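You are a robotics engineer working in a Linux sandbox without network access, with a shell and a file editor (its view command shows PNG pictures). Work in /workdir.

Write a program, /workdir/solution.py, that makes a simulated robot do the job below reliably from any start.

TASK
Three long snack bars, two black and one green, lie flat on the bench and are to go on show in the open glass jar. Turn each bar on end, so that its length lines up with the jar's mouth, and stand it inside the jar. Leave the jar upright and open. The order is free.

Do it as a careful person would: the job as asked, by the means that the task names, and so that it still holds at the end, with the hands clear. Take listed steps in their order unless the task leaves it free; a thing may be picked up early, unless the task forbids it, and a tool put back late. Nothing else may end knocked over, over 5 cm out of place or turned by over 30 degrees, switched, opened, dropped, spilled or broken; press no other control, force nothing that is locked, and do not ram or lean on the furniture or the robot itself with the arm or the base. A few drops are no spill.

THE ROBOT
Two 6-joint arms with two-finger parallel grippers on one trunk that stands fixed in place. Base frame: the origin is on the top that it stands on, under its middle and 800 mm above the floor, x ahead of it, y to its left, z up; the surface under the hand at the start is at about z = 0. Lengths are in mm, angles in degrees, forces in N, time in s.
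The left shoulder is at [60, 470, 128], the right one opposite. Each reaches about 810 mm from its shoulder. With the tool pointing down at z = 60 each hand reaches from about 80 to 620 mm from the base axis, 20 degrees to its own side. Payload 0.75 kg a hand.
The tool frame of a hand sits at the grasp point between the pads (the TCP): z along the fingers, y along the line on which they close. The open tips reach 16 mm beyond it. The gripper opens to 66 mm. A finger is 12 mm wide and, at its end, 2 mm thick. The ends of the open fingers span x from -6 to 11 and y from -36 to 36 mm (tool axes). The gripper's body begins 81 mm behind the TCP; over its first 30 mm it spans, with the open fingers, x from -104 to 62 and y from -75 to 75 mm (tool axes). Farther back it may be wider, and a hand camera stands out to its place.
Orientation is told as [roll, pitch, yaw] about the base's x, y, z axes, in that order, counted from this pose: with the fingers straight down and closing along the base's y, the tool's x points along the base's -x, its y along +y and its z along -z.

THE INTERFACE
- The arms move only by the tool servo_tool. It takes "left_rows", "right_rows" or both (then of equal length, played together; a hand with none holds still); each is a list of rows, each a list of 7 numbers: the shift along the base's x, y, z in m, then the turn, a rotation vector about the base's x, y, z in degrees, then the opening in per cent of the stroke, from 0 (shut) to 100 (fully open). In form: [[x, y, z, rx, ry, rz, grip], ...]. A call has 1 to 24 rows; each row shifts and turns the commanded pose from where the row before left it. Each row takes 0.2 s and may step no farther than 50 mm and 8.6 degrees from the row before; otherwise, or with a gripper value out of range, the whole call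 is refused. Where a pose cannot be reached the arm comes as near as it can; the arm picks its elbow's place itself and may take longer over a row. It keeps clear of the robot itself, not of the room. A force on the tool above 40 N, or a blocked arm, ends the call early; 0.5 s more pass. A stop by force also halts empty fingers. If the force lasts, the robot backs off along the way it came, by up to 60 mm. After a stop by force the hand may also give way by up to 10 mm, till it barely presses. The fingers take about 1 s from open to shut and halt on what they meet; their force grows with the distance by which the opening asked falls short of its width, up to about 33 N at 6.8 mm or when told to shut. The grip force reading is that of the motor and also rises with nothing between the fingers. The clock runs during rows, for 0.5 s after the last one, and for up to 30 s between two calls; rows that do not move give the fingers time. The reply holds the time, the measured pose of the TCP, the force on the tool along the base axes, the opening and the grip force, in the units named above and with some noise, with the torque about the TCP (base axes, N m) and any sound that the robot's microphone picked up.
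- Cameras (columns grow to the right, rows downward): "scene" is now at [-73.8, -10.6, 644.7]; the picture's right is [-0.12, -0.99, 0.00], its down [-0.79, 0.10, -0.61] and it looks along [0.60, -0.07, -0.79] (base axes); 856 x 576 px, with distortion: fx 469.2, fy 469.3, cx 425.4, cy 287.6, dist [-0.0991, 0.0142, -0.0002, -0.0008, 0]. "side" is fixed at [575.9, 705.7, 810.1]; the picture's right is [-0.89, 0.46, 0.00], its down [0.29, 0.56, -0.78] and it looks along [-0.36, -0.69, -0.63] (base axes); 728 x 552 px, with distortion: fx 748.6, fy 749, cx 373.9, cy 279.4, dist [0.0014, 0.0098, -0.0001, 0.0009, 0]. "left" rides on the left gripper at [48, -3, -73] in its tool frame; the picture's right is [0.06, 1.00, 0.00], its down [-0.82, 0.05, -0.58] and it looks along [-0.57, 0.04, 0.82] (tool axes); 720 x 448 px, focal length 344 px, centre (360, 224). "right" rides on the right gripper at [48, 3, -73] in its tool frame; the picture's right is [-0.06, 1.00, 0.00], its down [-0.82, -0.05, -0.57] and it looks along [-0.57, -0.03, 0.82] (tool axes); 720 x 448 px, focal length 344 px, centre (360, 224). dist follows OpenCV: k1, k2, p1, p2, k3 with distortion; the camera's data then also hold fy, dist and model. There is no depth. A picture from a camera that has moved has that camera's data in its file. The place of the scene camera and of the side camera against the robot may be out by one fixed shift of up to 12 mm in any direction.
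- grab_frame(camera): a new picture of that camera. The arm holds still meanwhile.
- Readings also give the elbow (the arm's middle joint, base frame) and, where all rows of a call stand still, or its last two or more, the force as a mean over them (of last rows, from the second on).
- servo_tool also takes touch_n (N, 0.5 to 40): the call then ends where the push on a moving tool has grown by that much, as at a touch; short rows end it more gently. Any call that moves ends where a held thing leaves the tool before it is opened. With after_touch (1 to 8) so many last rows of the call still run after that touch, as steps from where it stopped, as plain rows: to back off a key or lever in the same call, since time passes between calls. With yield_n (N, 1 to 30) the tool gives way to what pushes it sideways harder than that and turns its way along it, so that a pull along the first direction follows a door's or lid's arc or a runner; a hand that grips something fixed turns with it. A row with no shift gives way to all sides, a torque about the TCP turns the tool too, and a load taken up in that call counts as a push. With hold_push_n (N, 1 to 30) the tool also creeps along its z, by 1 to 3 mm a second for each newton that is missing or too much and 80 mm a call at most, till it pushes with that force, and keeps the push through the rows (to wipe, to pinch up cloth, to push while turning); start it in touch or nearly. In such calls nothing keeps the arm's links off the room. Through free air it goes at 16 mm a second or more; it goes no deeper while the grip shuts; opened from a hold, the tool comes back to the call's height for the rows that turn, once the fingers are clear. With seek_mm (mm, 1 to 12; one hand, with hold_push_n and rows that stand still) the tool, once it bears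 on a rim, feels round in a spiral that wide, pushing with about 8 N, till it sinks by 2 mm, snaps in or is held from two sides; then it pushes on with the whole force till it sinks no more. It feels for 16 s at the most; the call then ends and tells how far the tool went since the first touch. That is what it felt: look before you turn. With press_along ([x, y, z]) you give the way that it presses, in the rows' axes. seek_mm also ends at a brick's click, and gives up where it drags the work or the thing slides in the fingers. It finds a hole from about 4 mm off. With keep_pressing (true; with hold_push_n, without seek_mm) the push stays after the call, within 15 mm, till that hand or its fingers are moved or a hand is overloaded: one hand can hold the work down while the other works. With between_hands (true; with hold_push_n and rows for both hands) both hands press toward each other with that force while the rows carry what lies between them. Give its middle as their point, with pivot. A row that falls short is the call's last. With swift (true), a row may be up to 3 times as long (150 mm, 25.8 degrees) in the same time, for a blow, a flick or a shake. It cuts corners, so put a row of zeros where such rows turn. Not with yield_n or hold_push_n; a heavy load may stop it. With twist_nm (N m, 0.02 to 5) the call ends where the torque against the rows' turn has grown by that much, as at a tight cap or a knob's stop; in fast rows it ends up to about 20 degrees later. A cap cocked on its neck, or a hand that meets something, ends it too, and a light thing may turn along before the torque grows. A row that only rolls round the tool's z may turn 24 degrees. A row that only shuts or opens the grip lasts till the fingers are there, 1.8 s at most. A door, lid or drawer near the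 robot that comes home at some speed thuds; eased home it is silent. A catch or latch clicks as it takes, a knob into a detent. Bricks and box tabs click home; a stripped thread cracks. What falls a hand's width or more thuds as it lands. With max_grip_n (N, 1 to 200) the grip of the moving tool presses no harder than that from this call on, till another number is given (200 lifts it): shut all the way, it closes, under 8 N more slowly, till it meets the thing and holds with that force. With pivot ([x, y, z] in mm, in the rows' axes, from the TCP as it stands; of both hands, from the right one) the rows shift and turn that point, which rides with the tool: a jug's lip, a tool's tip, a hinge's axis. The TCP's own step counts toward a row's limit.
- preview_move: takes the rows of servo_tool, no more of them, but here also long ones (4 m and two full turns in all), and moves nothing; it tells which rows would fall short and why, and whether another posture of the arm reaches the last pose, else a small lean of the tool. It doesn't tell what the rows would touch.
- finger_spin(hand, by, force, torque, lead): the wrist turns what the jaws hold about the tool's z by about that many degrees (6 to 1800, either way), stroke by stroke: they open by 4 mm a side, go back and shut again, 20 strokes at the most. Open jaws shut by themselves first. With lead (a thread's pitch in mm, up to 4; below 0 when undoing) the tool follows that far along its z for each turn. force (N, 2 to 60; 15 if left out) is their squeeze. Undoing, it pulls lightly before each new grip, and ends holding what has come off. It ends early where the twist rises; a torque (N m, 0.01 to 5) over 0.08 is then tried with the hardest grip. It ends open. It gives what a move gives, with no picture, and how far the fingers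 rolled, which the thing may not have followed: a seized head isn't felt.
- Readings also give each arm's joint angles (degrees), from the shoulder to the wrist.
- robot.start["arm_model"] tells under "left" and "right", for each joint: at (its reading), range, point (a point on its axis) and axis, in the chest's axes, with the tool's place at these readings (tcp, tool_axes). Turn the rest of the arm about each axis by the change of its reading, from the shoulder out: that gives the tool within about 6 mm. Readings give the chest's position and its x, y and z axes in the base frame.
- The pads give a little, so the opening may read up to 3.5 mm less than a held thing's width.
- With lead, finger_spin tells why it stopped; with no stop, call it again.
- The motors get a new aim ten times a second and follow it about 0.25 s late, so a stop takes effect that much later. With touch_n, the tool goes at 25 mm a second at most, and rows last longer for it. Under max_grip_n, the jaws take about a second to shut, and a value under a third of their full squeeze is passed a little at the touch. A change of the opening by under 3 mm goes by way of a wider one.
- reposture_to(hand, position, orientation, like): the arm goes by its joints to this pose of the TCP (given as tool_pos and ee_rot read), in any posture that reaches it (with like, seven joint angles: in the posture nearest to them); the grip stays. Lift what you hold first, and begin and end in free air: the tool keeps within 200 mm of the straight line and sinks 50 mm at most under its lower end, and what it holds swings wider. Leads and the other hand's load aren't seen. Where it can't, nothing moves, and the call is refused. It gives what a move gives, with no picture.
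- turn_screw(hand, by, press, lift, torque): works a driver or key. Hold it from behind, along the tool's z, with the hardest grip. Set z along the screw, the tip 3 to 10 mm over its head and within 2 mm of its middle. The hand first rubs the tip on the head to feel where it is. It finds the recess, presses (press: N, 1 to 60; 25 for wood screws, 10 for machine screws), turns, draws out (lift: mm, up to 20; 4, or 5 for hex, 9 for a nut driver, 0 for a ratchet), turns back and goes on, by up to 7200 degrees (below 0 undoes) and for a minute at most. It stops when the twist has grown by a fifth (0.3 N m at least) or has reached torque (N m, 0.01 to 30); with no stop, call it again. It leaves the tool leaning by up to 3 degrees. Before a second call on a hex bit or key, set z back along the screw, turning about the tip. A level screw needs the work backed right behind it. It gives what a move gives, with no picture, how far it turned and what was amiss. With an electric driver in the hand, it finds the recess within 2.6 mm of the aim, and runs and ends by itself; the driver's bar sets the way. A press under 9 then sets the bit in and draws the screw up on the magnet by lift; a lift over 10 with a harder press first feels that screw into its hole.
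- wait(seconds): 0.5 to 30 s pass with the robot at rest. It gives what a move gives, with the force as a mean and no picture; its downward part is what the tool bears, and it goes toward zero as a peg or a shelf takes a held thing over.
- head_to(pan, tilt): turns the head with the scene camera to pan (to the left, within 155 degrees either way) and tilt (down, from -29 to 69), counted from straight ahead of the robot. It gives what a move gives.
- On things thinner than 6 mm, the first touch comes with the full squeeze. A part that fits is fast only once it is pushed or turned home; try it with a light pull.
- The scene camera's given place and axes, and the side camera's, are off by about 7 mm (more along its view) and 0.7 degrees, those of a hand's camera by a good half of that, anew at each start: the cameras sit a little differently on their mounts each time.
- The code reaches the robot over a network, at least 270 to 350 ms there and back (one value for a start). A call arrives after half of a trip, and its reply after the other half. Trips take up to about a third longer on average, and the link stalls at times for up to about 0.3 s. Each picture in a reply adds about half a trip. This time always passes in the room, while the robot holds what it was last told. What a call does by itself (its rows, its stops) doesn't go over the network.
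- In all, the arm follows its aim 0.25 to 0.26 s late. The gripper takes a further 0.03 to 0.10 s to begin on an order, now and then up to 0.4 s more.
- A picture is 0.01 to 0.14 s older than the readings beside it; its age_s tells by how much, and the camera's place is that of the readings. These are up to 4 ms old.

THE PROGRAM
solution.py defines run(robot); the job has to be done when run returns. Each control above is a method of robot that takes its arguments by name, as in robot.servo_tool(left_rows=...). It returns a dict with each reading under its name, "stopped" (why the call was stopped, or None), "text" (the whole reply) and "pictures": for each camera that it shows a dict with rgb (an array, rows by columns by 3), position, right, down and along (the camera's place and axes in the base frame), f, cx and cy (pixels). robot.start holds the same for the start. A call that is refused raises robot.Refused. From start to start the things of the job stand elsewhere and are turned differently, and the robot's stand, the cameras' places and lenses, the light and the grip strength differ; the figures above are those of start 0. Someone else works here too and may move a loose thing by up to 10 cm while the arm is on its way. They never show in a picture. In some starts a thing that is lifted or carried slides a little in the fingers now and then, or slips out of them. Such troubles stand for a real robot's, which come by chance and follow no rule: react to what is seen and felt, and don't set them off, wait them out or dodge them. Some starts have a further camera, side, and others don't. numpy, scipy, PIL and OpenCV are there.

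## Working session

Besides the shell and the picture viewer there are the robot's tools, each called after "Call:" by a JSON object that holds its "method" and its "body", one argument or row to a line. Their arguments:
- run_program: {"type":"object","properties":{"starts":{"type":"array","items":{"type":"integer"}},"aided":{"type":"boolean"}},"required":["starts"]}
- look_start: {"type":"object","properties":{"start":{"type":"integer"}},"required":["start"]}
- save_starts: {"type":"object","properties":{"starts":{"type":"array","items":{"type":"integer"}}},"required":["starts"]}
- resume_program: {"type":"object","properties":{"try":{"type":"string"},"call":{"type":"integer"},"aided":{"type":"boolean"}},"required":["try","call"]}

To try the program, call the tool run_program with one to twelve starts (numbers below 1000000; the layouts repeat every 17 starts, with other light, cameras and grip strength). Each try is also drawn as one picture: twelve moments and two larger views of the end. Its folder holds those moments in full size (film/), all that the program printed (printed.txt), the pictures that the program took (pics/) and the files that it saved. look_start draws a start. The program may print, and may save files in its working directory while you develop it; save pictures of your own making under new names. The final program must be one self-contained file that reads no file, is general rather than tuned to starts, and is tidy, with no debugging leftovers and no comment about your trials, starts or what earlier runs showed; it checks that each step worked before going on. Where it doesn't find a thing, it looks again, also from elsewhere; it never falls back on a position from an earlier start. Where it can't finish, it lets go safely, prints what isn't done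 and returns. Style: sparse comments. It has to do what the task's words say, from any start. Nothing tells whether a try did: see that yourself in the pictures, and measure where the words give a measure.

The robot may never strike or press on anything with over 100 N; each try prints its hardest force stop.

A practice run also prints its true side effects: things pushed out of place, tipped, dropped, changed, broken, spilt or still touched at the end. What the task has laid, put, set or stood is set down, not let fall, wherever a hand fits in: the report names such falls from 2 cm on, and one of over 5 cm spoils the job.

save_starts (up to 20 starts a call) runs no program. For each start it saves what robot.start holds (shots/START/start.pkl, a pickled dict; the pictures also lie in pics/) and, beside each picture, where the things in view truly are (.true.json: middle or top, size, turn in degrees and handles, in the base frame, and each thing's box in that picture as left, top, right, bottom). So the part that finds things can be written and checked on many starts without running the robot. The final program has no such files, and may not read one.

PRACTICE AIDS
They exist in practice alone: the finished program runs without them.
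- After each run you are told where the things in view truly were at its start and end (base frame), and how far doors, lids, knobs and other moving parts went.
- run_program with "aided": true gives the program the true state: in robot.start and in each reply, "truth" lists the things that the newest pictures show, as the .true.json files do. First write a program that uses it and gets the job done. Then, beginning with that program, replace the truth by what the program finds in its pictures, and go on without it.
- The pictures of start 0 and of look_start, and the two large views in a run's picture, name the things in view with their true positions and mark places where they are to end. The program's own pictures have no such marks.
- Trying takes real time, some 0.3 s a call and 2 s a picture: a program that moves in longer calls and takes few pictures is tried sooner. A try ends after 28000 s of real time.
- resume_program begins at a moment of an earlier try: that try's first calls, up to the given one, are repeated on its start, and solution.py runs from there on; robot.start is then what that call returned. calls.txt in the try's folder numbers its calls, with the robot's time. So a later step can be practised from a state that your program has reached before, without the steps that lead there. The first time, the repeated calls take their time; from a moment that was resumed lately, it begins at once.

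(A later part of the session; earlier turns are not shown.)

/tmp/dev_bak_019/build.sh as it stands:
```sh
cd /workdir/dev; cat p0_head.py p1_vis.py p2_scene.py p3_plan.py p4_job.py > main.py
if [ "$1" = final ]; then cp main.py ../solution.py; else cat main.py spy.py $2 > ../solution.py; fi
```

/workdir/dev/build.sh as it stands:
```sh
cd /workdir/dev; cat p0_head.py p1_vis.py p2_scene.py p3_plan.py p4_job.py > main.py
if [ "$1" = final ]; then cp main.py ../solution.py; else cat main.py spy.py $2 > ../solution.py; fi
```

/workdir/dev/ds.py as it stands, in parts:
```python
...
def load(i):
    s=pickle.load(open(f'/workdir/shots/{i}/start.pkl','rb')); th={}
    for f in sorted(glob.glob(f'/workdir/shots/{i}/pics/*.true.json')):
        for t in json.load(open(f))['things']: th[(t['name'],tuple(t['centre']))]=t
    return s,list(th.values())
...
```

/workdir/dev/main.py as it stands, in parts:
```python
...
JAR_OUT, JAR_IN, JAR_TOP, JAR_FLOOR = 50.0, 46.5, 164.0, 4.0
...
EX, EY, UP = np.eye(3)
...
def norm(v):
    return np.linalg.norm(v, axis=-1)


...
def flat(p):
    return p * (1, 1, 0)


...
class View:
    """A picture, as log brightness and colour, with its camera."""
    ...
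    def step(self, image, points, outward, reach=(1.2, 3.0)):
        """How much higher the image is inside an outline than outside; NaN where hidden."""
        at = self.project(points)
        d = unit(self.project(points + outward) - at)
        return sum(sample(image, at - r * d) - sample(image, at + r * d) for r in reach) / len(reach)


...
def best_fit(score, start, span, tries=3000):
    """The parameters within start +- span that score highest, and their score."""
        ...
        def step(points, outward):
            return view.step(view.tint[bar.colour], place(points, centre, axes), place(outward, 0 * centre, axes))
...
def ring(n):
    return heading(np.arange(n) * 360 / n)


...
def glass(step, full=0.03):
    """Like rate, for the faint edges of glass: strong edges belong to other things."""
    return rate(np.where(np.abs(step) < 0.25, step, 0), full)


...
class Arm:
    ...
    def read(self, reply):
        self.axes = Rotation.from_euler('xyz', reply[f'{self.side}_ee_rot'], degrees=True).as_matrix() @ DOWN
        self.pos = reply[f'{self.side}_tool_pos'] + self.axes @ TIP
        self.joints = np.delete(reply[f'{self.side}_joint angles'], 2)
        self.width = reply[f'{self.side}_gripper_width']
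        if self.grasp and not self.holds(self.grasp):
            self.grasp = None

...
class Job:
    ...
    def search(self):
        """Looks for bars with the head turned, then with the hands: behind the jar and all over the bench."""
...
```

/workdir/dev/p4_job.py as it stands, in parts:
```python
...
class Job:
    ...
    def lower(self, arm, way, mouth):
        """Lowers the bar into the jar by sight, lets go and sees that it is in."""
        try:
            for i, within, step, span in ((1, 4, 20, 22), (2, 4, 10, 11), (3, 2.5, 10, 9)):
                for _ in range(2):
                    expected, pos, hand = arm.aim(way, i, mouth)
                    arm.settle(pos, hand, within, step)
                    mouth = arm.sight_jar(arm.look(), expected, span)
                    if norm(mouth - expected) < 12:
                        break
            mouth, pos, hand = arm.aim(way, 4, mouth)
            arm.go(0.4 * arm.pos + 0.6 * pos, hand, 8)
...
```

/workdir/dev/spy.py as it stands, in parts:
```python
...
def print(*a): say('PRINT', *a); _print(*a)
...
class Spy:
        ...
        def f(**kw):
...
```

```bash
cd /workdir/dev; cat v_rim.py; python v_rim.py 028_start1054:21 028_start1054:24 028_start1054:27 026_start1037:36
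```

```text
from main import *
import pickle,sys,glob
ims=[]
for a in sys.argv[1:]:
    run,n=a.split(':'); n=int(n); d=glob.glob('../runs/'+run)[0]; C,L=pickle.load(open(d+'/log.pkl','rb'))
    e=[e for e in L if e[0]=='jar' and e[1]==n][0]; side=list(C[n-1][2]['pictures'])[0]
    im=cv2.imread(f'{d}/my_{n:03d}_{side}.png'); v=View(dict(C[n-1][2]['pictures'][side],rgb=im[:,:,::-1]),e[2],e[3])
    im=np.clip((im.astype(float)-np.median(im))*2+170,0,255).astype('u1')
    for m,col in ((e[4],(255,0,0)),(e[6][0],(0,0,255))):
        for p in v.project(m+JAR_OUT*ring(30)@e[5].T): cv2.circle(im,tuple(int(round(t)) for t in p),1,col,-1)
    ims.append(im[:300,130:590])
cv2.imwrite('../pics/z.png',np.vstack([np.hstack(ims[i:i+3]) for i in range(0,len(ims),3)]))Traceback (most recent call last):
  File "/workdir/dev/v_rim.py", line 12, in <module>
    cv2.imwrite('../pics/z.png',np.vstack([np.hstack(ims[i:i+3]) for i in range(0,len(ims),3)]))
                                ~~~~~~~~~^^^^^^^^^^^^^^^^^^^^^^^^^^^^^^^^^^^^^^^^^^^^^^^^^^^^^^
    return _nx.concatenate(arrs, 0, dtype=dtype, casting=casting)
           ~~~~~~~~~~~~~~~^^^^^^^^^^^^^^^^^^^^^^^^^^^^^^^^^^^^^^^
ValueError: all the input array dimensions except for the concatenation axis must match exactly, but along dimension 1, the array at index 0 has size 1380 and the array at index 1 has size 460
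```

View /workdir/pics/z.png

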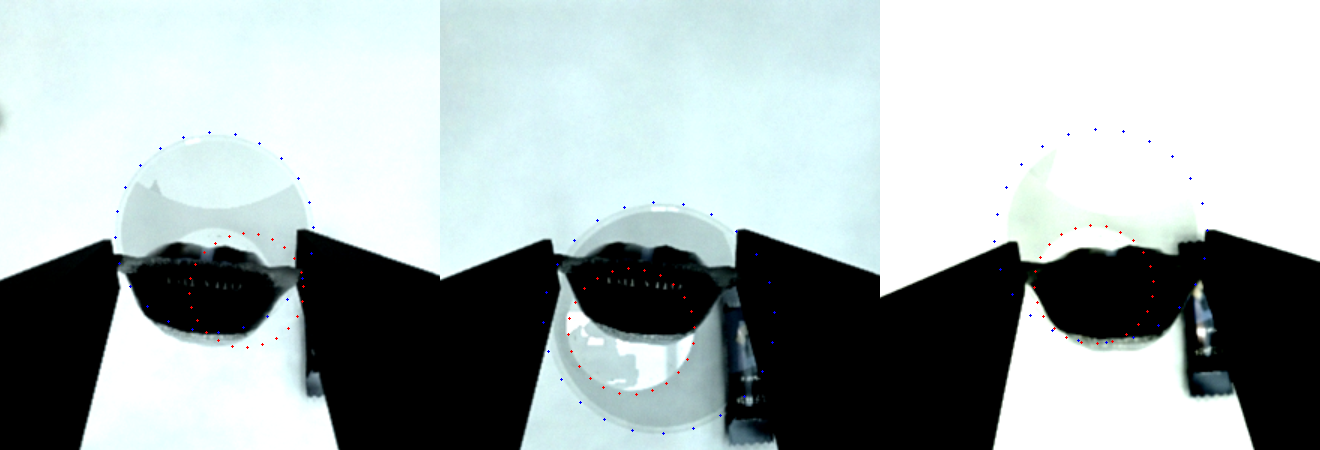

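```bash
cd /workdir/dev; python v_rim.py 028_start1054:21 028_start1054:24 028_start1054:27 026_start1037:33 026_start1037:36 026_start1037:38
```

```text
(no output)
```

View /workdir/pics/z.png

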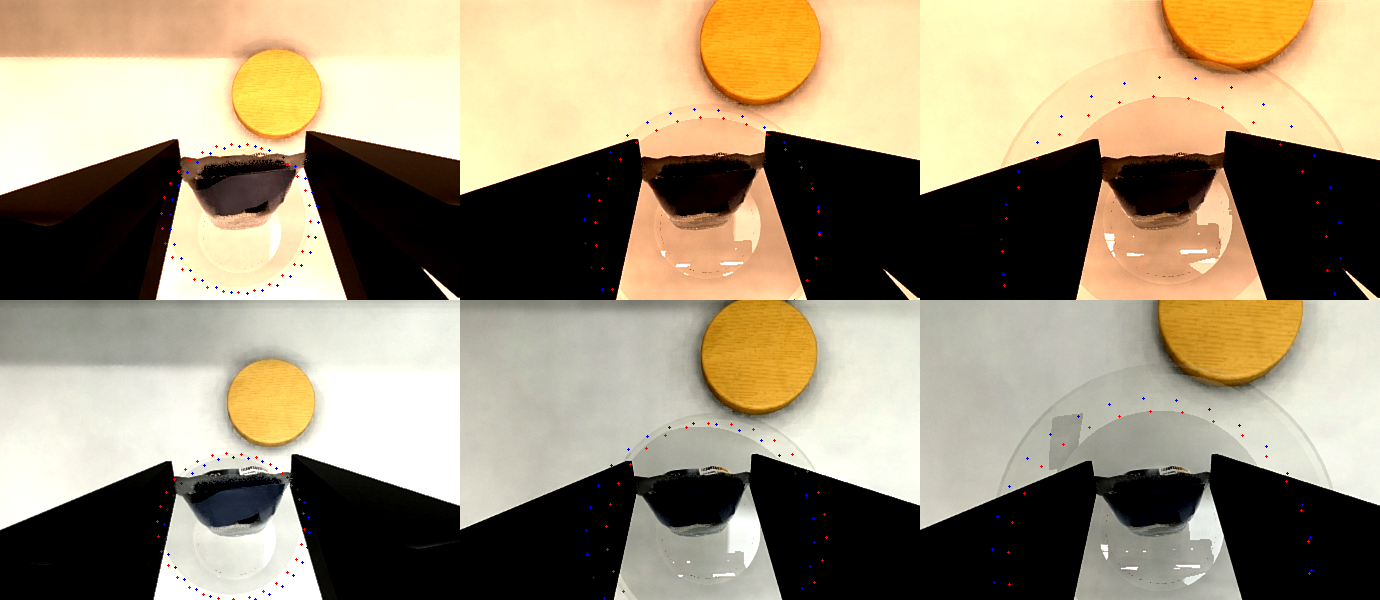

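```bash
cd /workdir/dev; cat t_rim3.py; python - <<'EOF'
import pickle,glob
C,L=pickle.load(open('/workdir/runs/028_start1054/log.pkl','rb'))
print([t for t in C[23][2]['truth'] if t['name'].startswith('gl')])
print(C[23][2]['pictures'])
EOF
for d in ../runs/02[468]_*; do echo $(basename $d) $(grep -A0 "grip 39" $d/out.txt | sed 's/.*\] \[\(.*\)\]$/[\1]/' | tr '\n' ' '); done
```

```text
from main import *
import pickle,sys,time
np.set_printoptions(precision=2,suppress=True,linewidth=200)
D=pickle.load(open('/tmp/rim2.pkl','rb'))
def make(wl,wo,wi,dil,full):
  def fit(view, mouth, axes, span, tries):
    outward = ring(60) @ axes.T
    lines = cv2.morphologyEx(view.dark, cv2.MORPH_TOPHAT, disc(3))
    wide=cv2.dilate(lines,disc(dil))
    def edge(x, radius, reach, full=0.03):
        return glass(view.step(view.dark, x[:, None] + radius * outward, outward, reach), full)
    def line(x,img):
        on, off = (sample(img, view.project(x[:, None] + r * outward)) for r in (JAR_OUT - 0.3, JAR_OUT + 4))
        return glass(on - off, full)
    def rough(x): return wl*line(x,wide)+(wo*edge(x,JAR_OUT-.3,(1.2,2.5)) if wo else 0)+wi*edge(x,JAR_IN,(1.2,2.5))
    def fine(x): return 0.7 * edge(x, JAR_OUT - 0.3, (1.0,), 0.05) + 0.3 * edge(x, JAR_IN, (1.0,), 0.05)
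    mouth, quality = best_fit(rough, mouth, span, tries)
    return best_fit(fine, mouth, [3, 3, 5], 2000)[0], quality
  return fit
V=eval(sys.argv[2])
for K in map(int,sys.argv[1]):
    res={n:[] for n in V}; rng=np.random.default_rng(K)
    for rows in D[::1 if K>1 else 2]+[r for r in D if K<2 and ('1037' in r[0][0] or '1020' in r[0][0])]:
        d,n,side,pic,pos,ax,m0,axes,m,k,true,A=rows[K]
        if '1037' in d and n in(36,38): m=true+A@(-7,0.5,.5)
        if '1020' in d and 127<=n<=138: m=true+A@(-6,0,1)
        v=View(dict(pic,rgb=cv2.imread(f'{d}/my_{n:03d}_{side}.png')[:,:,::-1].copy()),pos,ax)
        span=[[34,34,28],[22]*3,[9]*3,[8]*3][K]; start=m+rng.uniform(-.6,.6,3)*span
        for name,f in V.items():
            x,q=f(v,start,axes,span,span[0]*1000); e=x-m; u=unit(m-pos); a=e@u
            res[name].append((norm(e-a*u),abs(a),q))
    for name,r in res.items():
        r=np.array(r); bad=(r[:,0]>4.5)|(r[:,1]>7)
        print(K,name,len(r),'bad',bad.sum(),'>3',(r[:,:2].max(1)>3).sum(),'qmin good',np.sort(r[~bad,2])[:3],'bad',r[bad][:3].round(1).tolist(),flush=True)
[{'name': 'glass storage jar', 'centre': [394.0, -43.0, 82.0], 'size': [100.0, 100.0, 164.0], 'yaw': 170.0, 'tilt': 0, 'foot_top_z': [0.0, 164.0]}]
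{'right': {'position': array([401.1, -59.4, 310.6]), 'right': array([-0.0526, -0.9916, -0.1182]), 'down': array([-0.9973,  0.0462,  0.056 ]), 'along': array([-0.0502,  0.1208, -0.9914]), 'f': 344.1, 'cx': 360.0, 'cy': 224.0, 'age_s': 0.121}}
024_start1020 [-7.4, -11.7, 0.8] -- [-0.9, -0.8, 5.4] -- [-0.7, -1.5, 2.4]
024_start1021 [3.5, -3.0, 9.4] -- [2.8, -3.9, 7.0] -- [1.3, -1.4, 6.0]
024_start1022 [-5.5, -6.8, 2.3] -- [3.3, 8.3, 8.4] -- [-3.5, -6.0, 0.6]
024_start1025 [5.8, -7.2, 9.7] -- [1.8, -2.0, 6.2] -- [1.8, -2.5, 5.1]
024_start1026 [-0.5, 6.7, 9.5] -- [-0.8, 2.6, 4.8] -- [-1.2, -6.2, -0.1]
024_start1027 [1.8, 4.7, 11.0] -- [-2.6, -6.8, 3.2] -- [-2.6, -8.4, 2.8]
024_start1028 [-0.6, 3.4, 8.2] -- [0.6, 4.5, 6.2] -- [-1.9, -1.2, 3.8]
024_start1030 [0.3, 3.1, 6.9] -- [0.8, 3.8, 3.4] -- [1.2, 1.4, 4.7]
024_start1032 [-0.1, 1.9, 8.4] -- [0.7, 3.1, 6.1] -- [-0.6, 0.3, 3.8]
024_start1033 [-0.3, 1.6, 10.0] -- [-3.8, -4.3, -0.3] -- [-0.2, -1.4, 5.0]
026_start1037 [-0.7, -0.1, 27.2] -- [-0.6, -1.2, 4.8] -- [-1.3, -2.5, 2.9]
026_start1040 [1.0, 1.5, 3.4] -- [1.4, 1.1, 0.8] -- [0.0, 1.1, 0.3]
026_start1041 [-4.4, -8.9, 2.9] -- [1.4, 5.3, 7.8] -- [-0.6, 0.5, 5.1]
026_start1045 [-2.4, 2.4, 8.7] -- [-2.5, -3.5, 2.2] -- [0.5, 4.2, 5.7]
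026_start1046 [0.6, 1.8, 2.0] -- [0.1, 0.4, 0.8] -- [0.0, 0.1, -0.3]
026_start1048 [-0.1, -1.9, 5.4] -- [-0.2, -0.9, -1.5] -- [-0.9, -0.8, -1.9]
026_start1049 [-3.9, -5.2, 3.2] -- [1.4, 3.1, 5.8] -- [-0.2, 1.4, 3.7]
026_start1051 [-5.4, 4.2, 1.4] -- [0.1, -1.0, 4.3] -- [-1.9, 0.9, 2.4]
026_start1052 [-2.3, -5.8, 5.0] -- [-0.9, 4.8, 14.5] -- [-0.3, 0.8, 9.3]
026_start1053 [-1.7, 2.4, 9.4] -- [0.0, 3.2, 10.0] -- [-0.6, 1.5, -1.5]
028_start1054 [6.3, 7.4, 20.5] -- [-3.0, -3.9, 2.1] -- [0.7, 4.7, 5.0]
028_start1059 [2.3, -0.5, 6.7] -- [-2.8, 4.0, 1.4] -- [-4.2, 7.5, -0.6]
028_start1062 [-0.3, -0.1, 8.0] -- [0.3, 3.2, 5.2] -- [-2.5, -2.7, 2.1]
028_start1067 [3.4, 8.1, 14.7] -- [0.4, 1.5, 6.1] -- [-0.4, 2.7, 5.4]
028_start1069 [-1.4, 2.9, 11.4] -- [-0.3, -0.1, 8.8] -- [0.4, 1.1, 5.0]
028_start1070 [2.7, 3.2, 9.1] -- [2.6, 4.4, 6.2] -- [-1.4, 4.5, 4.8]
```

```bash
cd /workdir/dev; cat > t_delta.py <<'EOF'
import sys,glob,re,ast,numpy as np
for d in sorted(sum([glob.glob('../runs/'+p+'*') for p in sys.argv[1:]],[])):
    cur=None
    for l in open(d+'/out.txt'):
        if 'STAND' in l or 'END' in l:
            if cur: print(d[13:],' | '.join(cur))
            cur=[]
        elif cur is not None and 'fit_jar' in l:
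            m=re.search(r'fit_jar \[(.*?)\] (\S+)',l); v=np.array(m.group(1).split(),float)
            cur.append('%3.0f%3.0f%4.0f q%.1f'%(*v,float(m.group(2))))
EOF
python t_delta.py 026 028
```

```text
tart1037  -6  6  -8 q0.5 |   2  4   3 q0.6 |   2 -7  -6 q0.6 |  -2 -2  -6 q0.4 |  -3  7  11 q0.5
tart1037 -14  7  -8 q0.5 |   2  1   3 q0.6 |   3 -7  -0 q0.7 |   4 -4   3 q0.7 |  -9  9  -1 q0.5
tart1037  -6  5  -8 q0.4 |   2  1   2 q0.5 |   3 -8  -1 q0.7 |   4 -4   1 q0.5 | -12 12  -1 q0.6
tart1040  -2  8   3 q0.7 |   2 -2  -2 q0.8 |  -0 -2  -1 q0.7 |  -0 -1   1 q0.7 |  -1  3   2 q0.7
tart1040  -2  8   3 q0.8 |   1 -2  -3 q0.7 |  -0 -2  -0 q0.8 |   0 -2   0 q0.8 |  -0  5   3 q0.7
tart1040  -0  7   1 q0.8 |  -1 -1  -1 q0.6 |   0 -1  -1 q0.9 |  -0 -1   1 q0.8 |   0  4   4 q0.7
tart1041   3  7   4 q0.8 |  -1  2  -1 q0.7 |  -2 -2  -1 q0.6 |  -1 -1   0 q0.7 |   0 -1   4 q0.6
tart1041   2  9   6 q0.7 |  -1  1  -3 q0.7 |  -2 -1  -1 q0.7 |  -1 -1  -1 q0.7 |   2  2   6 q0.6
tart1041   3  9   3 q0.8 |  -2  1   1 q0.7 |  -2 -1  -1 q0.9 |  -1 -1  -1 q0.8 |   2  2   5 q0.7
tart1045  20 -0  15 q0.6 |  -3 -0  -6 q0.7 |  -6  5   1 q0.7 |  -2  1  -2 q0.6 |   8-10  11 q0.7
tart1045  21 -1  16 q0.6 |  -3 -2  -5 q0.7 |  -4  6   0 q0.7 |  -4  1  -3 q0.7 |   8 -5  10 q0.6
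tart1045  20 -2  16 q0.6 |  -3  1  -3 q0.8 |  -3  4  -0 q0.9 |  -3  2  -2 q0.7 |   7 -5   7 q0.7
tart1046   0 -4   3 q0.8 |   2  0  -3 q0.7 |   2  0   1 q0.5 |   0  2   1 q0.6 |  -3 -4   2 q0.6
tart1046   3 -5  -1 q0.8 |  -1  0   1 q0.7 |   2  2   0 q0.8 |   0  1   0 q0.7 |  -3 -2   2 q0.6
tart1046   1 -4   2 q0.8 |   1  1  -2 q0.7 |   1  0   0 q0.9 |   0  1   1 q0.6 |  -2 -2   1 q0.6
tart1048   2 -9   3 q0.8 |   0  4  -3 q0.8 |   3  1   2 q0.8 |   0  0   0 q0.7 |  -6 -7   1 q0.6
tart1048   1-10   4 q0.8 |  -0  4  -3 q0.7 |   3 -0   1 q0.9 |   0  1   0 q0.8 |  -3 -4   2 q0.6
tart1048   2 -9   1 q0.8 |  -0  2   0 q0.7 |   3  1   0 q1.0 |  -0  1   0 q0.7 |  -2 -4   1 q0.6
tart1049   3  5   3 q0.5 |   2  1  -4 q0.8 |   0 -4  -0 q0.7 |  -0 -2   0 q0.7 |  -2  2  -1 q0.4
tart1049   4  3   0 q0.7 |   0  1   1 q0.6 |   1 -3   1 q0.5 |   0 -2  -2 q0.6 |   0  6  -1 q0.4
tart1049   5  3  -1 q0.7 |  -1  2   2 q0.5 |   1 -4  -2 q0.7 |   1 -1   1 q0.5 |  -1  4   2 q0.5
tart1051   6  6   7 q0.6 |  -2 -1  -3 q0.8 |  -1 -3  -1 q0.6 |  -1 -1   0 q0.7 |   3  7   5 q0.5
tart1051  10  8   6 q0.6 |  -3 -2  -2 q0.7 |  -1 -2   0 q0.6 |  -2 -1  -2 q0.6 |   4  7   6 q0.5
tart1051   8  9   7 q0.7 |  -1 -2  -2 q0.7 |  -1 -3  -1 q0.8 |  -2 -0  -2 q0.6 |   3  4   5 q0.6
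tart1052 -24  7 -16 q0.6 |   4  5   7 q0.6 |   4 -6  -1 q0.7 |   5 -2   0 q0.5 | -12  3   7 q0.5
tart1052 -25  9 -16 q0.5 |   4  3   5 q0.6 |   5 -5  -5 q0.7 |   3 -2   7 q0.7 | -12  9   4 q0.6
tart1052 -26  8 -13 q0.5 |   7  4  -3 q0.6 |   2 -5   4 q0.6 |   3 -3   0 q0.5 | -11 11   6 q0.5
tart1053 -16  5  -6 q0.7 |  -0 -3   2 q0.7 |   5 -0   0 q0.7 |   2 -0   1 q0.7 |  -8  3  -3 q0.7
tart1053 -16  6  -6 q0.6 |   1 -2   0 q0.7 |   3  0   0 q0.8 |   2 -2   1 q0.8 |  -6  1  -1 q0.6
tart1053 -15  8  -6 q0.7 |   0 -2   0 q0.7 |   4  1  -0 q0.9 |   2 -2   1 q0.7 |  -4  2  -3 q0.7
tart1054  -8  5  -9 q0.4 |   1  5   2 q0.7 |  -1 -2  -8 q0.6 |  -4  2  -4 q0.4 |   1 -7  14 q0.5
tart1054  -6  2 -10 q0.4 |  -1  5   2 q0.7 |   1 -3  -1 q0.4 |   2  0   2 q0.6 |  -1 -3  -2 q0.5
tart1054  -8  3  -8 q0.4 |   0  3   0 q0.5 |   2 -4  -0 q0.6 |   1  0   2 q0.6 |  -4  0  -1 q0.5
tart1059  -4-10  15 q0.8 |  -1  5   0 q0.7 |   3  2   0 q0.7 |   0  2  -0 q0.7 |  -6-11   1 q0.8
tart1059  -3-10  11 q0.9 |   1  5   6 q0.7 |   2  2   2 q0.8 |  -0  1  -1 q0.8 |  -5 -8  -1 q0.8
tart1059  -4-10  13 q0.9 |   1  4   2 q0.8 |   3  2   2 q0.9 |  -1  2  -1 q0.6 |  -4 -7  -1 q0.8
tart1062  22 -2  16 q0.5 |  -4 -0  -1 q0.6 |  -0  3  -2 q0.5 |  -2  1  -1 q0.5 |   4 -8   7 q0.6
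tart1062  21 -3  17 q0.7 |   0 -1  -3 q0.7 |  -1  3  -1 q0.8 |  -2  1  -3 q0.7 |   2 -2   7 q0.6
tart1062  21 -3  17 q0.6 |   0  2  -2 q0.6 |  -1  3   0 q0.7 |  -2  1  -3 q0.8 |   6 -4  -0 q0.6
tart1067   2  5   7 q0.7 |   1 -6  -1 q0.6 |  -1  1  -2 q0.6 |  -0  1  -0 q0.6 |  -4  1   3 q0.5
tart1067   1  6   7 q0.6 |   2 -5  -3 q0.6 |  -2  2  -0 q0.6 |   0 -0  -0 q0.7 |  -0  2   4 q0.5
tart1067   2  6   6 q0.6 |   0 -4   0 q0.6 |  -1  2  -1 q0.7 |   1  1  -1 q0.8 |   1  1   2 q0.6
tart1069 -30  2  -9 q0.5 |   3  0  -6 q0.6 |   2 -2   6 q0.6 |   2 -1   2 q0.6 |  -3  3  -5 q0.6
tart1069 -25  2 -15 q0.6 |  -2  2   1 q0.6 |   2 -4   0 q0.8 |   2 -0   3 q0.8 |  -2  3  -6 q0.6
tart1069 -28  4  -3 q0.5 |   5 -1 -11 q0.6 |   0  0   0 q0.7 |   2 -5  -1 q0.9 |   1 -0   3 q0.6 |  -3  4  -5 q0.7
tart1070  10  1  14 q0.8 |  -2 -5  -2 q0.8 |   0  1   0 q0.7 |  -0 -0  -1 q0.5 |  -4 -0   5 q0.8
tart1070  11  4  14 q1.0 |  -2 -3  -1 q0.8 |   1  2   0 q0.8 |  -0 -2  -2 q0.6 |  -1  4   2 q0.8
tart1070   9  2  12 q0.8 |  -1  0  -0 q0.8 |   0  1   1 q0.9 |  -0 -2  -2 q0.7 |  -0  4   2 q0.8
```

```bash
cd /workdir/dev; cat > t_terms.py <<'EOF'
from main import *
import pickle,sys,glob
np.set_printoptions(precision=2,suppress=True,linewidth=200)
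def load(run,n):
    d=glob.glob('../runs/'+run)[0]; C,L=pickle.load(open(d+'/log.pkl','rb'))
    e=[e for e in L if e[0]=='jar' and e[1]==n][0]; side=list(C[n-1][2]['pictures'])[0]
    im=cv2.imread(f'{d}/my_{n:03d}_{side}.png'); return View(dict(C[n-1][2]['pictures'][side],rgb=im[:,:,::-1].copy()),e[2],e[3]),e
for a in sys.argv[1:]:
    run,n=a.split(':'); view,e=load(run,int(n)); axes=e[5]
    outward = ring(60) @ axes.T
    def edge(x, radius, reach, full=0.03):
        return glass(view.step(view.dark, x[:, None] + radius * outward, outward, reach), full)
    def terms(x): return np.array([edge(x, JAR_OUT - 0.3, (1.2, 2.5)), edge(x, JAR_OUT - 1.5, (1.2,)), edge(x, JAR_OUT + 3.3, (1.2, 2.5)), edge(x, JAR_IN, (1.2,))])
    def rough(x): return np.array([.65,-.25,-.6,.35])@terms(x)
    print(a)
    for dz in range(-12,19,3):
        x,q=best_fit(rough,e[4]+dz*UP,[10,10,1.5],4000)
        print('  ',(x-e[4])@axes,round(q,2),terms(x[None])[:,0])
EOF
python t_terms.py 028_start1054:24 028_start1054:27 026_start1037:36 028_start1054:77
```

```text
028_start1054:24
   [ -2.04  -3.51 -10.49] 0.38 [ 0.1  -0.27 -0.26  0.28]
   [-1.68 -3.37 -8.86] 0.55 [ 0.33 -0.29 -0.26  0.31]
   [-0.74 -3.11 -6.17] 0.48 [ 0.39 -0.18 -0.21  0.18]
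   [ 0.85 -3.43 -1.49] 0.42 [ 0.13 -0.45 -0.18  0.34]
   [ 1.95 -2.45  1.54] 0.51 [ 0.4  -0.48 -0.14  0.15]
   [ 2.09 -2.29  1.99] 0.5 [ 0.44 -0.37 -0.15  0.11]
   [ 3.76 -3.35  6.22] 0.49 [ 0.31 -0.4  -0.12  0.32]
   [ 4.51 -2.75  8.94] 0.36 [ 0.19 -0.27 -0.15  0.22]
   [ 5.49 -3.57 11.95] 0.33 [ 0.18 -0.32 -0.11  0.2 ]
   [ 7.1  -3.64 17.42] 0.36 [ 0.26 -0.13 -0.16  0.18]
   [ 7.11 -3.65 17.54] 0.36 [ 0.26 -0.13 -0.16  0.18]
028_start1054:27
   [ -4.31  -1.69 -10.78] 0.3 [ 0.19 -0.09 -0.22  0.06]
   [-3.19 -1.17 -9.08] 0.31 [ 0.19  0.04 -0.34 -0.02]
   [-5.4  -1.91 -5.  ] 0.36 [ 0.24 -0.2  -0.1   0.28]
   [-5.02  0.33 -4.28] 0.35 [ 0.28 -0.09 -0.1   0.23]
   [-2.5  -0.53  0.17] 0.37 [ 0.17 -0.24 -0.17  0.27]
   [-1.33 -0.96  2.1 ] 0.32 [ 0.18 -0.23 -0.13  0.18]
   [ 6.89 -1.28  6.7 ] 0.32 [ 0.26 -0.07 -0.23  0.  ]
   [ 4.11 -1.23 10.31] 0.56 [ 0.52 -0.49 -0.08  0.17]
   [ 4.22 -1.07 10.97] 0.5 [ 0.44 -0.4  -0.06  0.2 ]
   [ 6.49 -0.83 14.15] 0.3 [ 0.13 -0.3  -0.03  0.34]
   [ 8.28 -2.49 17.62] 0.25 [ 0.24 -0.03 -0.07  0.13]
026_start1037:36
   [ -0.53  -7.64 -12.99] 0.38 [ 0.35 -0.11 -0.06  0.26]
   [ 1.43 -6.93 -6.99] 0.57 [ 0.29 -0.2  -0.3   0.42]
   [ 1.46 -6.79 -6.89] 0.57 [ 0.29 -0.21 -0.31  0.41]
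   [ 3.94 -7.42 -0.77] 0.39 [ 0.18 -0.34 -0.12  0.33]
   [ 4.13 -7.12  0.7 ] 0.56 [ 0.42 -0.49 -0.11  0.29]
   [ 4.06 -7.08  2.22] 0.45 [ 0.37 -0.19 -0.12  0.26]
   [ 5.87 -7.16  6.07] 0.45 [ 0.15 -0.39 -0.17  0.44]
   [ 7.   -7.14  8.97] 0.34 [ 0.23 -0.23 -0.15  0.14]
   [-0.52 -6.95 13.41] 0.27 [ 0.17 -0.18 -0.18  0.01]
   [ 8.22 -8.88 14.91] 0.27 [ 0.14 -0.2  -0.11  0.17]
   [-7.24  1.34 17.15] 0.25 [ 0.19 -0.07 -0.2  -0.03]
028_start1054:77
   [ -1.12  -3.11 -13.36] 0.29 [ 0.18 -0.04 -0.12  0.26]
   [-1.19  3.89 -8.6 ] 0.23 [ 0.2   0.07 -0.13  0.12]
   [-1.27 -8.31 -5.77] 0.25 [ 0.31 -0.   -0.08 -0.01]
   [ 0.54 -3.22 -2.22] 0.43 [ 0.47 -0.21 -0.05  0.11]
   [ 0.76 -3.23 -1.19] 0.44 [ 0.56 -0.21  0.01  0.08]
   [-2.71 -2.75  3.91] 0.37 [ 0.26 -0.19 -0.14  0.21]
   [-2.98 -2.72  4.52] 0.35 [ 0.28 -0.16 -0.14  0.15]
   [-1.15 -3.    9.73] 0.29 [ 0.06 -0.08 -0.03  0.61]
   [-1.98 -3.09 11.18] 0.29 [ 0.04 -0.06 -0.07  0.57]
   [ 2.3  -2.89 15.16] 0.28 [ 0.27  0.02 -0.05  0.23]
   [ 2.31 -5.54 18.43] 0.26 [ 0.28 -0.01 -0.02  0.18]
```

```bash
cd /workdir/dev; cat > t_rim4.py <<'EOF'
from main import *
import pickle,sys,glob,time
np.set_printoptions(precision=1,suppress=True,linewidth=200)
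def make(mode,prior):
  def fit(view, mouth, axes, span):
    outward = ring(60) @ axes.T
    def edge(x, radius, reach, full=0.03):
        return glass(view.step(view.dark, x[:, None] + radius * outward, outward, reach), full)
    def rough(x):
        out=edge(x, JAR_OUT + 3.3, (1.2, 2.5)); out={'0':out,'max':np.maximum(out,0),'abs':np.abs(out),'m1':np.maximum(out,-.1)}[mode]
        return (0.65 * edge(x, JAR_OUT - 0.3, (1.2, 2.5)) - 0.25 * edge(x, JAR_OUT - 1.5, (1.2,))
                - 0.6 * out + 0.35 * edge(x, JAR_IN, (1.2,)) - prior*((x-mouth)[:,2]/span)**2)
    def fine(x):
        return 0.7 * edge(x, JAR_OUT - 0.3, (1.0,), 0.05) + 0.3 * edge(x, JAR_IN, (1.0,), 0.05)
    m, quality = best_fit(rough, mouth, [span, span, 0.85 * span], 1400 * span)
    return best_fit(fine, m, [3, 3, 5], 2000)[0], quality
  return fit
V={'max':make('max',0),'m1p':make('m1',.15),'maxp':make('max',.15)}
R=[]
for d in sorted(glob.glob('../runs/'+sys.argv[1]+'*')):
    C,L=pickle.load(open(d+'/log.pkl','rb'))
    for e in L:
        if e[0]!='jar': continue
        n=e[1]; side=list(C[n-1][2]['pictures'])[0]; h=e[2][2]-e[4][2]
        if side=='scene': continue
        v=View(dict(C[n-1][2]['pictures'][side],rgb=cv2.imread(f'{d}/my_{n:03d}_{side}.png')[:,:,::-1].copy()),e[2],e[3])
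        r=C[n-2][2]; w=r.get(side+'_gripper_width',0); off=norm(flat(e[2]-e[4]))
        z=r[side+'_tool_pos'][2]-e[4][2]
        span=15 if w>50 else 34 if off>85 else 22 if z>110 else 11 if z>35 and h>135 else 9
        res={k:f(v,e[4],e[5],span) for k,f in V.items()}
        R.append((d[8:],n,span,e[4],e[6][0],e[6][2],res))
        if max(norm(x[0]-e[6][0]) for x in res.values())>3: print(d[8:],n,span,(e[6][0]-e[4])@e[5],round(e[6][2],2),*[f'{k} {(x[0]-e[4])@e[5]} {x[1]:.2f}' for k,x in res.items()],flush=True)
for k in V: print(k,len(R),np.sort([r[6][k][1] for r in R])[:8].round(2).tolist())
EOF
(python t_rim4.py 026 > /tmp/a.log &  python t_rim4.py 028 > /tmp/b.log; wait); cat /tmp/a.log /tmp/b.log
```

```text
Still running in the background as job /tmp/bash_jobs.1000/38bb4feb9cec (pid 8844).
```

```bash
cat /tmp/a.log /tmp/b.log
```

```text
026_start1037 36 11 [ 1.5 -7.2 -6.3] 0.57 max [ 4.2 -7.1  1. ] 0.50 m1p [ 4.2 -7.1  1. ] 0.56 maxp [ 4.2 -7.1  1.1] 0.50
026_start1037 38 9 [-1.9 -2.1 -6.3] 0.37 max [-1.8 -4.7 -5.3] 0.31 m1p [-1.8 -4.7 -5.3] 0.31 maxp [ 2.4 -4.7  2.1] 0.23
026_start1045 127 15 [ 7.5 -4.7 10.3] 0.64 max [ 7.5 -4.7 10.2] 0.64 m1p [10.9 -5.1  5.1] 0.57 maxp [10.9 -5.   5.1] 0.57
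026_start1051 65 22 [9.6 8.1 6.1] 0.6 max [7.2 7.8 8.4] 0.58 m1p [9.6 8.1 6. ] 0.58 maxp [9.6 8.1 6.1] 0.56
026_start1052 32 15 [-12.1   3.4   7.3] 0.46 max [-12.1   3.5   7.4] 0.46 m1p [-7.9  2.6 -1.6] 0.41 maxp [-7.9  2.6 -1.6] 0.41
026_start1052 103 22 [-25.5   8.1 -12.9] 0.53 max [-24.7   7.8 -14.7] 0.37 m1p [ -9.    5.8 -11.5] 0.29 maxp [ -9.    6.9 -11.8] 0.26
026_start1052 109 11 [ 2.  -5.3  4.4] 0.64 max [ 7.1 -6.1 -4.1] 0.62 m1p [ 7.2 -6.1 -4.2] 0.67 maxp [ 7.2 -6.1 -4.1] 0.62
max 150 [0.31, 0.35, 0.37, 0.38, 0.38, 0.41, 0.41, 0.43]
m1p 150 [0.29, 0.29, 0.29, 0.31, 0.36, 0.37, 0.41, 0.41]
maxp 150 [0.23, 0.26, 0.29, 0.29, 0.36, 0.38, 0.41, 0.41]
028_start1054 24 11 [-1.3 -2.5 -7.7] 0.55 max [ 1.8 -2.8  1.4] 0.44 m1p [ 1.8 -2.8  1.4] 0.49 maxp [ 1.8 -2.8  1.4] 0.44
028_start1054 34 15 [ 1.2 -6.6 13.6] 0.46 max [ 1.2 -6.6 13.6] 0.46 m1p [ 5.  -5.8  5.6] 0.39 maxp [ 1.2 -6.6 13.4] 0.39
028_start1054 124 22 [-7.6  3.  -8.4] 0.39 max [-7.6  3.  -8.4] 0.31 m1p [-7.6  3.  -8.1] 0.33 maxp [ 3.9  2.5 -6.5] 0.29
028_start1062 18 22 [22.2 -1.6 16.3] 0.52 max [22.2 -1.6 16.3] 0.48 m1p [0.9 9.6 4.9] 0.24 maxp [0.9 9.6 5. ] 0.24
028_start1062 32 15 [ 3.7 -7.9  7.2] 0.6 max [ 3.7 -7.9  7.2] 0.60 m1p [ 7.1 -8.   1.9] 0.58 maxp [ 7.1 -8.   1.9] 0.58
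028_start1069 20 22 [-29.9   2.2  -9.3] 0.5 max [-24.1   1.9 -16.2] 0.26 m1p [-18.4   7.3  -4.9] 0.29 maxp [-18.4   7.3  -5. ] 0.24
028_start1069 83 22 [-24.9   1.6 -15. ] 0.64 max [-21.1   0.1 -22.9] 0.38 m1p [-21.1   0.1 -22.9] 0.27 maxp [-21.2   0.  -22.9] 0.27
028_start1069 133 22 [-28.4   3.7  -3.4] 0.48 max [-20.4   1.1 -19.6] 0.37 m1p [-15.5   8.6  -2.4] 0.27 maxp [-20.4   1.2 -19.3] 0.25
max 91 [0.26, 0.28, 0.31, 0.37, 0.38, 0.41, 0.43, 0.43]
m1p 91 [0.24, 0.27, 0.27, 0.29, 0.33, 0.33, 0.39, 0.42]
maxp 91 [0.24, 0.24, 0.25, 0.27, 0.27, 0.29, 0.38, 0.39]
```

```bash
cd /workdir/dev; python - <<'EOF'
s=open('t_rim4.py').read()
s=s.replace("V={'max':make('max',0),'m1p':make('m1',.15),'maxp':make('max',.15)}","V={'0':make('0',0),'m1':make('m1',0)}")
s=s.replace("        res={k:f","        if span>11: continue\n        span=15\n        res={k:f").replace("print(d[8:],n,span,","print(d[8:],n,round(h),")
open('t_rim5.py','w').write(s)
EOF
(timeout 560 python t_rim5.py 026 > /tmp/a.log &  timeout 560 python t_rim5.py 028 > /tmp/b.log; wait); cat /tmp/a.log /tmp/b.log
```

```text
026_start1037 36 150 [ 1.5 -7.2 -6.3] 0.57 0 [ 1.5 -7.2 -6.3] 0.57 m1 [ 4.2 -7.1  1. ] 0.56
026_start1052 109 154 [ 2.  -5.3  4.4] 0.64 0 [ 7.1 -6.1 -4.1] 0.67 m1 [ 7.1 -6.1 -4.1] 0.67
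026_start1052 111 112 [ 3.  -2.8  0. ] 0.48 0 [ 3.9 -4.2  3.7] 0.48 m1 [ 3.  -2.8  0. ] 0.48
0 60 [0.39, 0.48, 0.5, 0.51, 0.52, 0.53, 0.54, 0.55]
m1 60 [0.37, 0.48, 0.49, 0.5, 0.51, 0.53, 0.54, 0.55]
028_start1054 24 145 [-1.3 -2.5 -7.7] 0.55 0 [ 1.8 -2.8  1.4] 0.51 m1 [ 1.8 -2.8  1.4] 0.50
028_start1054 27 100 [-4.1  2.1 -4.1] 0.37 0 [ 4.1 -1.  10.2] 0.56 m1 [ 4.1 -1.1 10.2] 0.56
0 36 [0.44, 0.47, 0.48, 0.51, 0.54, 0.56, 0.58, 0.61]
m1 36 [0.44, 0.47, 0.48, 0.5, 0.54, 0.56, 0.57, 0.61]
```

```bash
cd /workdir/dev; python - <<'EOF'
s=open('p1_vis.py').read()
old="""        return (0.65 * edge(x, JAR_OUT - 0.3, (1.2, 2.5)) - 0.25 * edge(x, JAR_OUT - 1.5, (1.2,))
                - 0.6 * edge(x, JAR_OUT + 3.3, (1.2, 2.5)) + 0.35 * edge(x, JAR_IN, (1.2,)))
"""
new="""        outside = np.maximum(edge(x, JAR_OUT + 3.3, (1.2, 2.5)), -0.1)
        return (0.65 * edge(x, JAR_OUT - 0.3, (1.2, 2.5)) - 0.25 * edge(x, JAR_OUT - 1.5, (1.2,))
                - 0.6 * outside + 0.35 * edge(x, JAR_IN, (1.2,)))
"""
assert old in s; open('p1_vis.py','w').write(s.replace(old,new))
s=open('p4_job.py').read()
old="((1, 4, 20, 22), (2, 4, 10, 11), (3, 2.5, 10, 9))"
assert old in s; open('p4_job.py','w').write(s.replace(old,"((1, 4, 20, 22), (2, 4, 10, 15), (3, 2.5, 10, 15))"))
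EOF
sh build.sh
```

```text
(no output)
```

Call:
{"method": "run_program", "body": {
  "starts": [1071,1088,1105,1083],
  "aided": true
}}

```text
start 1071: the program ran to its end; ended at 405 s after 158 calls; force stops 0; side effects: none; picture: runs/030_start1071/film.png
truly, at the start (base frame, mm): sesame bar middle [213.0, -105.0, 10.0], turned -85.0 degrees; glass storage jar middle [394.0, -43.0, 82.0], turned 170.0 degrees; pea stick pack middle [247.0, 219.0, 10.0], turned -143.0 degrees; sesame bar middle [293.0, -361.0, 10.0], turned 106.0 degrees; stock card middle [586.0, 530.0, 430.0], turned -90.0 degrees; purple tub lid middle [370.0, 364.0, 64.0], turned -90.0 degrees; green tub lid middle [230.0, 364.0, 64.0], turned -90.0 degrees; ink pad middle [606.0, 375.0, 438.0], turned -90.0 degrees; spray bottle trigger middle [403.0, 750.0, 225.0], turned to -0.0 degrees (shut 0.0, open 20.0); sweet scoop middle [300.0, 499.0, 21.0], turned 2.0 degrees; tub with the purple lid middle [370.0, 364.0, 33.0], turned -90.0 degrees; tub with the green lid middle [230.0, 364.0, 33.0], turned -90.0 degrees; tongs middle [326.0, 590.0, 15.0], turned 0.0 degrees; spray bottle middle [440.0, 750.0, 135.0], turned 0.0 degrees; tub with the white lid middle [606.0, 220.0, 463.0], turned -90.0 degrees; steel mixing bowl middle [580.0, 394.0, 40.0], turned -90.0 degrees
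truly, at the end (base frame, mm): sesame bar middle [419.0, -43.0, 66.0], turned 96.0 degrees; glass storage jar middle [391.0, -45.0, 82.0], turned 169.0 degrees; pea stick pack middle [379.0, -47.0, 66.0], turned -84.0 degrees; sesame bar middle [399.0, -43.0, 66.0], turned -84.0 degrees; stock card middle [586.0, 530.0, 430.0], turned -90.0 degrees; ink pad middle [606.0, 375.0, 438.0], turned -90.0 degrees; purple tub lid middle [370.0, 364.0, 64.0], turned -90.0 degrees; green tub lid middle [230.0, 364.0, 64.0], turned -90.0 degrees; spray bottle trigger middle [403.0, 750.0, 225.0], turned to -0.0 degrees (shut 0.0, open 20.0); shop scale middle [370.0, -630.0, 210.0], turned -90.0 degrees; sweet scoop middle [300.0, 499.0, 21.0], turned 2.0 degrees; tub with the purple lid middle [370.0, 364.0, 33.0], turned -90.0 degrees; tub with the green lid middle [230.0, 364.0, 33.0], turned -90.0 degrees; tongs middle [326.0, 590.0, 15.0], turned 0.0 degrees; shop scale tare button middle [226.0, -690.0, 64.0], slid to -0.0 (shut 0.0, open 2.0); tub with the white lid middle [606.0, 220.0, 463.0], turned -90.0 degrees
truly, parts that move: spray bottle trigger turns from 0 (shut) to 20 (open) degrees: -0 at the start, -0 to -0 on the way, -0 at the end; shop scale tare button slides from 0 (shut) to 2 (open) mm: -0 at the start, -0 to -0 on the way, -0 at the end; top drawer slides from 0 (shut) to 695 (open) mm: 0 at the start, 0 to 0 on the way, 0 at the end; second drawer slides from 0 (shut) to 695 (open) mm: 0 at the start, 0 to 0 on the way, 0 at the end
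the black bar is not where it was

start 1088: the program ran to its end; ended at 455 s after 170 calls; force stops 0; side effects: none; picture: runs/030_start1088/film.png
truly, at the start (base frame, mm): sesame bar middle [213.0, -105.0, 10.0], turned -85.0 degrees; glass storage jar middle [394.0, -43.0, 82.0], turned 170.0 degrees; pea stick pack middle [247.0, 219.0, 10.0], turned -143.0 degrees; sesame bar middle [293.0, -361.0, 10.0], turned 106.0 degrees; stock card middle [586.0, 530.0, 430.0], turned -90.0 degrees; purple tub lid middle [370.0, 364.0, 64.0], turned -90.0 degrees; green tub lid middle [230.0, 364.0, 64.0], turned -90.0 degrees; ink pad middle [606.0, 375.0, 438.0], turned -90.0 degrees; sweet scoop middle [300.0, 499.0, 21.0], turned 2.0 degrees; tub with the purple lid middle [370.0, 364.0, 33.0], turned -90.0 degrees; tub with the green lid middle [230.0, 364.0, 33.0], turned -90.0 degrees; tongs middle [326.0, 590.0, 15.0], turned 0.0 degrees; spray bottle middle [440.0, 750.0, 135.0], turned 0.0 degrees; tub with the white lid middle [606.0, 220.0, 463.0], turned -90.0 degrees; white tub lid middle [606.0, 220.0, 494.0], turned -90.0 degrees; steel mixing bowl middle [580.0, 394.0, 40.0], turned -90.0 degrees
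truly, at the end (base frame, mm): sesame bar middle [422.0, -44.0, 67.0], turned 94.0 degrees; glass storage jar middle [392.0, -44.0, 82.0], turned 170.0 degrees; pea stick pack middle [382.0, -52.0, 67.0], turned -85.0 degrees; sesame bar middle [402.0, -45.0, 67.0], turned -85.0 degrees; ink pad middle [606.0, 375.0, 438.0], turned -90.0 degrees; purple tub lid middle [370.0, 364.0, 64.0], turned -90.0 degrees; green tub lid middle [230.0, 364.0, 64.0], turned -90.0 degrees; spray bottle trigger middle [403.0, 750.0, 225.0], turned to -0.0 degrees (shut 0.0, open 20.0); shop scale middle [370.0, -630.0, 210.0], turned -90.0 degrees; sweet scoop middle [300.0, 499.0, 21.0], turned 2.0 degrees; tub with the purple lid middle [370.0, 364.0, 33.0], turned -90.0 degrees; tub with the green lid middle [230.0, 364.0, 33.0], turned -90.0 degrees; tongs middle [326.0, 590.0, 15.0], turned 0.0 degrees; shop scale tare button middle [226.0, -690.0, 64.0], slid to -0.0 (shut 0.0, open 2.0); tub with the white lid middle [606.0, 220.0, 463.0], turned -90.0 degrees; spray bottle middle [440.0, 750.0, 135.0], turned 0.0 degrees
truly, parts that move: shop scale tare button slides from 0 (shut) to 2 (open) mm: -0 at the start, -0 to -0 on the way, -0 at the end; spray bottle trigger turns from 0 (shut) to 20 (open) degrees: -0 at the start, -0 to -0 on the way, -0 at the end; top drawer slides from 0 (shut) to 695 (open) mm: 0 at the start, 0 to 0 on the way, 0 at the end; second drawer slides from 0 (shut) to 695 (open) mm: 0 at the start, 0 to 0 on the way, 0 at the end
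the fingers missed the black bar
the right arm stopped: stopped in row 6 (right hand): the held thing left the tool; the commanded pose is now the measured one
the green bar has slipped out
the right arm stopped: stopped in row 2 (right hand): the held thing left the tool; the commanded pose is now the measured one

start 1105: the program ran to its end; ended at 415 s after 159 calls; force stops 0; side effects: none; picture: runs/030_start1105/film.png
truly, at the start (base frame, mm): sesame bar middle [213.0, -105.0, 10.0], turned -85.0 degrees; glass storage jar middle [394.0, -43.0, 82.0], turned 170.0 degrees; pea stick pack middle [247.0, 219.0, 10.0], turned -143.0 degrees; sesame bar middle [293.0, -361.0, 10.0], turned 106.0 degrees; purple tub lid middle [370.0, 364.0, 64.0], turned -90.0 degrees; green tub lid middle [230.0, 364.0, 64.0], turned -90.0 degrees; ink pad middle [606.0, 375.0, 438.0], turned -90.0 degrees; spray bottle trigger middle [403.0, 750.0, 225.0], turned to -0.0 degrees (shut 0.0, open 20.0); sweet scoop middle [300.0, 499.0, 21.0], turned 2.0 degrees; tub with the purple lid middle [370.0, 364.0, 33.0], turned -90.0 degrees; tub with the green lid middle [230.0, 364.0, 33.0], turned -90.0 degrees; tongs middle [326.0, 590.0, 15.0], turned 0.0 degrees; spray bottle middle [440.0, 750.0, 135.0], turned 0.0 degrees; tub with the white lid middle [606.0, 220.0, 463.0], turned -90.0 degrees; white tub lid middle [606.0, 220.0, 494.0], turned -90.0 degrees; steel mixing bowl middle [580.0, 394.0, 40.0], turned -90.0 degrees
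truly, at the end (base frame, mm): sesame bar middle [421.0, -40.0, 66.0], turned 101.0 degrees; glass storage jar middle [393.0, -45.0, 82.0], turned 170.0 degrees; pea stick pack middle [373.0, -41.0, 64.0], turned -87.0 degrees; sesame bar middle [396.0, -37.0, 65.0], turned -79.0 degrees; ink pad middle [606.0, 375.0, 438.0], turned -90.0 degrees; purple tub lid middle [370.0, 364.0, 64.0], turned -90.0 degrees; green tub lid middle [230.0, 364.0, 64.0], turned -90.0 degrees; shop scale middle [370.0, -630.0, 210.0], turned -90.0 degrees; sweet scoop middle [300.0, 499.0, 21.0], turned 2.0 degrees; tub with the purple lid middle [370.0, 364.0, 33.0], turned -90.0 degrees; tub with the green lid middle [230.0, 364.0, 33.0], turned -90.0 degrees; tongs middle [326.0, 590.0, 15.0], turned 0.0 degrees; shop scale tare button middle [226.0, -690.0, 64.0], slid to -0.0 (shut 0.0, open 2.0); tub with the white lid middle [606.0, 220.0, 463.0], turned -90.0 degrees; spray bottle middle [440.0, 750.0, 135.0], turned 0.0 degrees; white tub lid middle [606.0, 220.0, 494.0], turned -90.0 degrees
truly, parts that move: spray bottle trigger turns from 0 (shut) to 20 (open) degrees: -0 at the start, -0 to -0 on the way, -0 at the end; shop scale tare button slides from 0 (shut) to 2 (open) mm: -0 at the start, -0 to -0 on the way, -0 at the end; top drawer slides from 0 (shut) to 695 (open) mm: 0 at the start, 0 to 0 on the way, 0 at the end; second drawer slides from 0 (shut) to 695 (open) mm: 0 at the start, 0 to 0 on the way, 0 at the end
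the fingers missed the black bar

start 1083: the program ran to its end; ended at 484 s after 170 calls; force stops 0; side effects: none; picture: runs/030_start1083/film.png
truly, at the start (base frame, mm): sesame bar middle [187.0, -281.0, 10.0], turned -164.0 degrees; glass storage jar middle [389.0, -143.0, 82.0], turned -52.0 degrees; pea stick pack middle [291.0, 61.0, 10.0], turned 128.0 degrees; sesame bar middle [283.0, -399.0, 10.0], turned 66.0 degrees; spray bottle trigger middle [403.0, 700.0, 225.0], turned to -0.0 degrees (shut 0.0, open 20.0); tongs middle [326.0, 540.0, 15.0], turned 0.0 degrees; sweet scoop middle [300.0, 339.0, 21.0], turned 2.0 degrees; ink pad middle [606.0, 325.0, 438.0], turned -90.0 degrees; spray bottle middle [440.0, 700.0, 135.0], turned 0.0 degrees; rubber stamp middle [606.0, 630.0, 469.0], turned -90.0 degrees; purple tub lid middle [370.0, 204.0, 64.0], turned -90.0 degrees; green tub lid middle [230.0, 204.0, 64.0], turned -90.0 degrees; tub with the purple lid middle [370.0, 204.0, 33.0], turned -90.0 degrees; tub with the green lid middle [230.0, 204.0, 33.0], turned -90.0 degrees; top drawer middle [241.0, 498.0, -112.0], slid to 0.0 (shut 0.0, open 695.0); tub with the white lid middle [606.0, 170.0, 463.0], turned -90.0 degrees
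truly, at the end (base frame, mm): sesame bar middle [416.0, -143.0, 66.0], turned 90.0 degrees; glass storage jar middle [388.0, -143.0, 82.0], turned -55.0 degrees; pea stick pack middle [396.0, -145.0, 66.0], turned -90.0 degrees; sesame bar middle [375.0, -159.0, 66.0], turned 101.0 degrees; spray bottle trigger middle [403.0, 700.0, 225.0], turned to -0.0 degrees (shut 0.0, open 20.0); tongs middle [326.0, 540.0, 15.0], turned 0.0 degrees; sweet scoop middle [300.0, 339.0, 21.0], turned 2.0 degrees; ink pad middle [606.0, 325.0, 438.0], turned -90.0 degrees; shop scale middle [370.0, -680.0, 210.0], turned -90.0 degrees; spray bottle middle [440.0, 700.0, 135.0], turned 0.0 degrees; rubber stamp middle [606.0, 630.0, 469.0], turned -90.0 degrees; green tub lid middle [230.0, 204.0, 64.0], turned -90.0 degrees; purple tub lid middle [370.0, 204.0, 64.0], turned -90.0 degrees; shop scale tare button middle [226.0, -740.0, 64.0], slid to -0.0 (shut 0.0, open 2.0); tub with the green lid middle [230.0, 204.0, 33.0], turned -90.0 degrees; tub with the purple lid middle [370.0, 204.0, 33.0], turned -90.0 degrees
truly, parts that move: spray bottle trigger turns from 0 (shut) to 20 (open) degrees: -0 at the start, -0 to -0 on the way, -0 at the end; top drawer slides from 0 (shut) to 695 (open) mm: 0 at the start, 0 to 0 on the way, 0 at the end; shop scale tare button slides from 0 (shut) to 2 (open) mm: -0 at the start, -0 to -0 on the way, -0 at the end
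the right arm stopped: stopped in row 6 (right hand): the held thing left the tool; the commanded pose is now the measured one
the green bar is not where it was
the right arm stopped: stopped in row 6 (right hand): the held thing left the tool; the commanded pose is now the measured one
```

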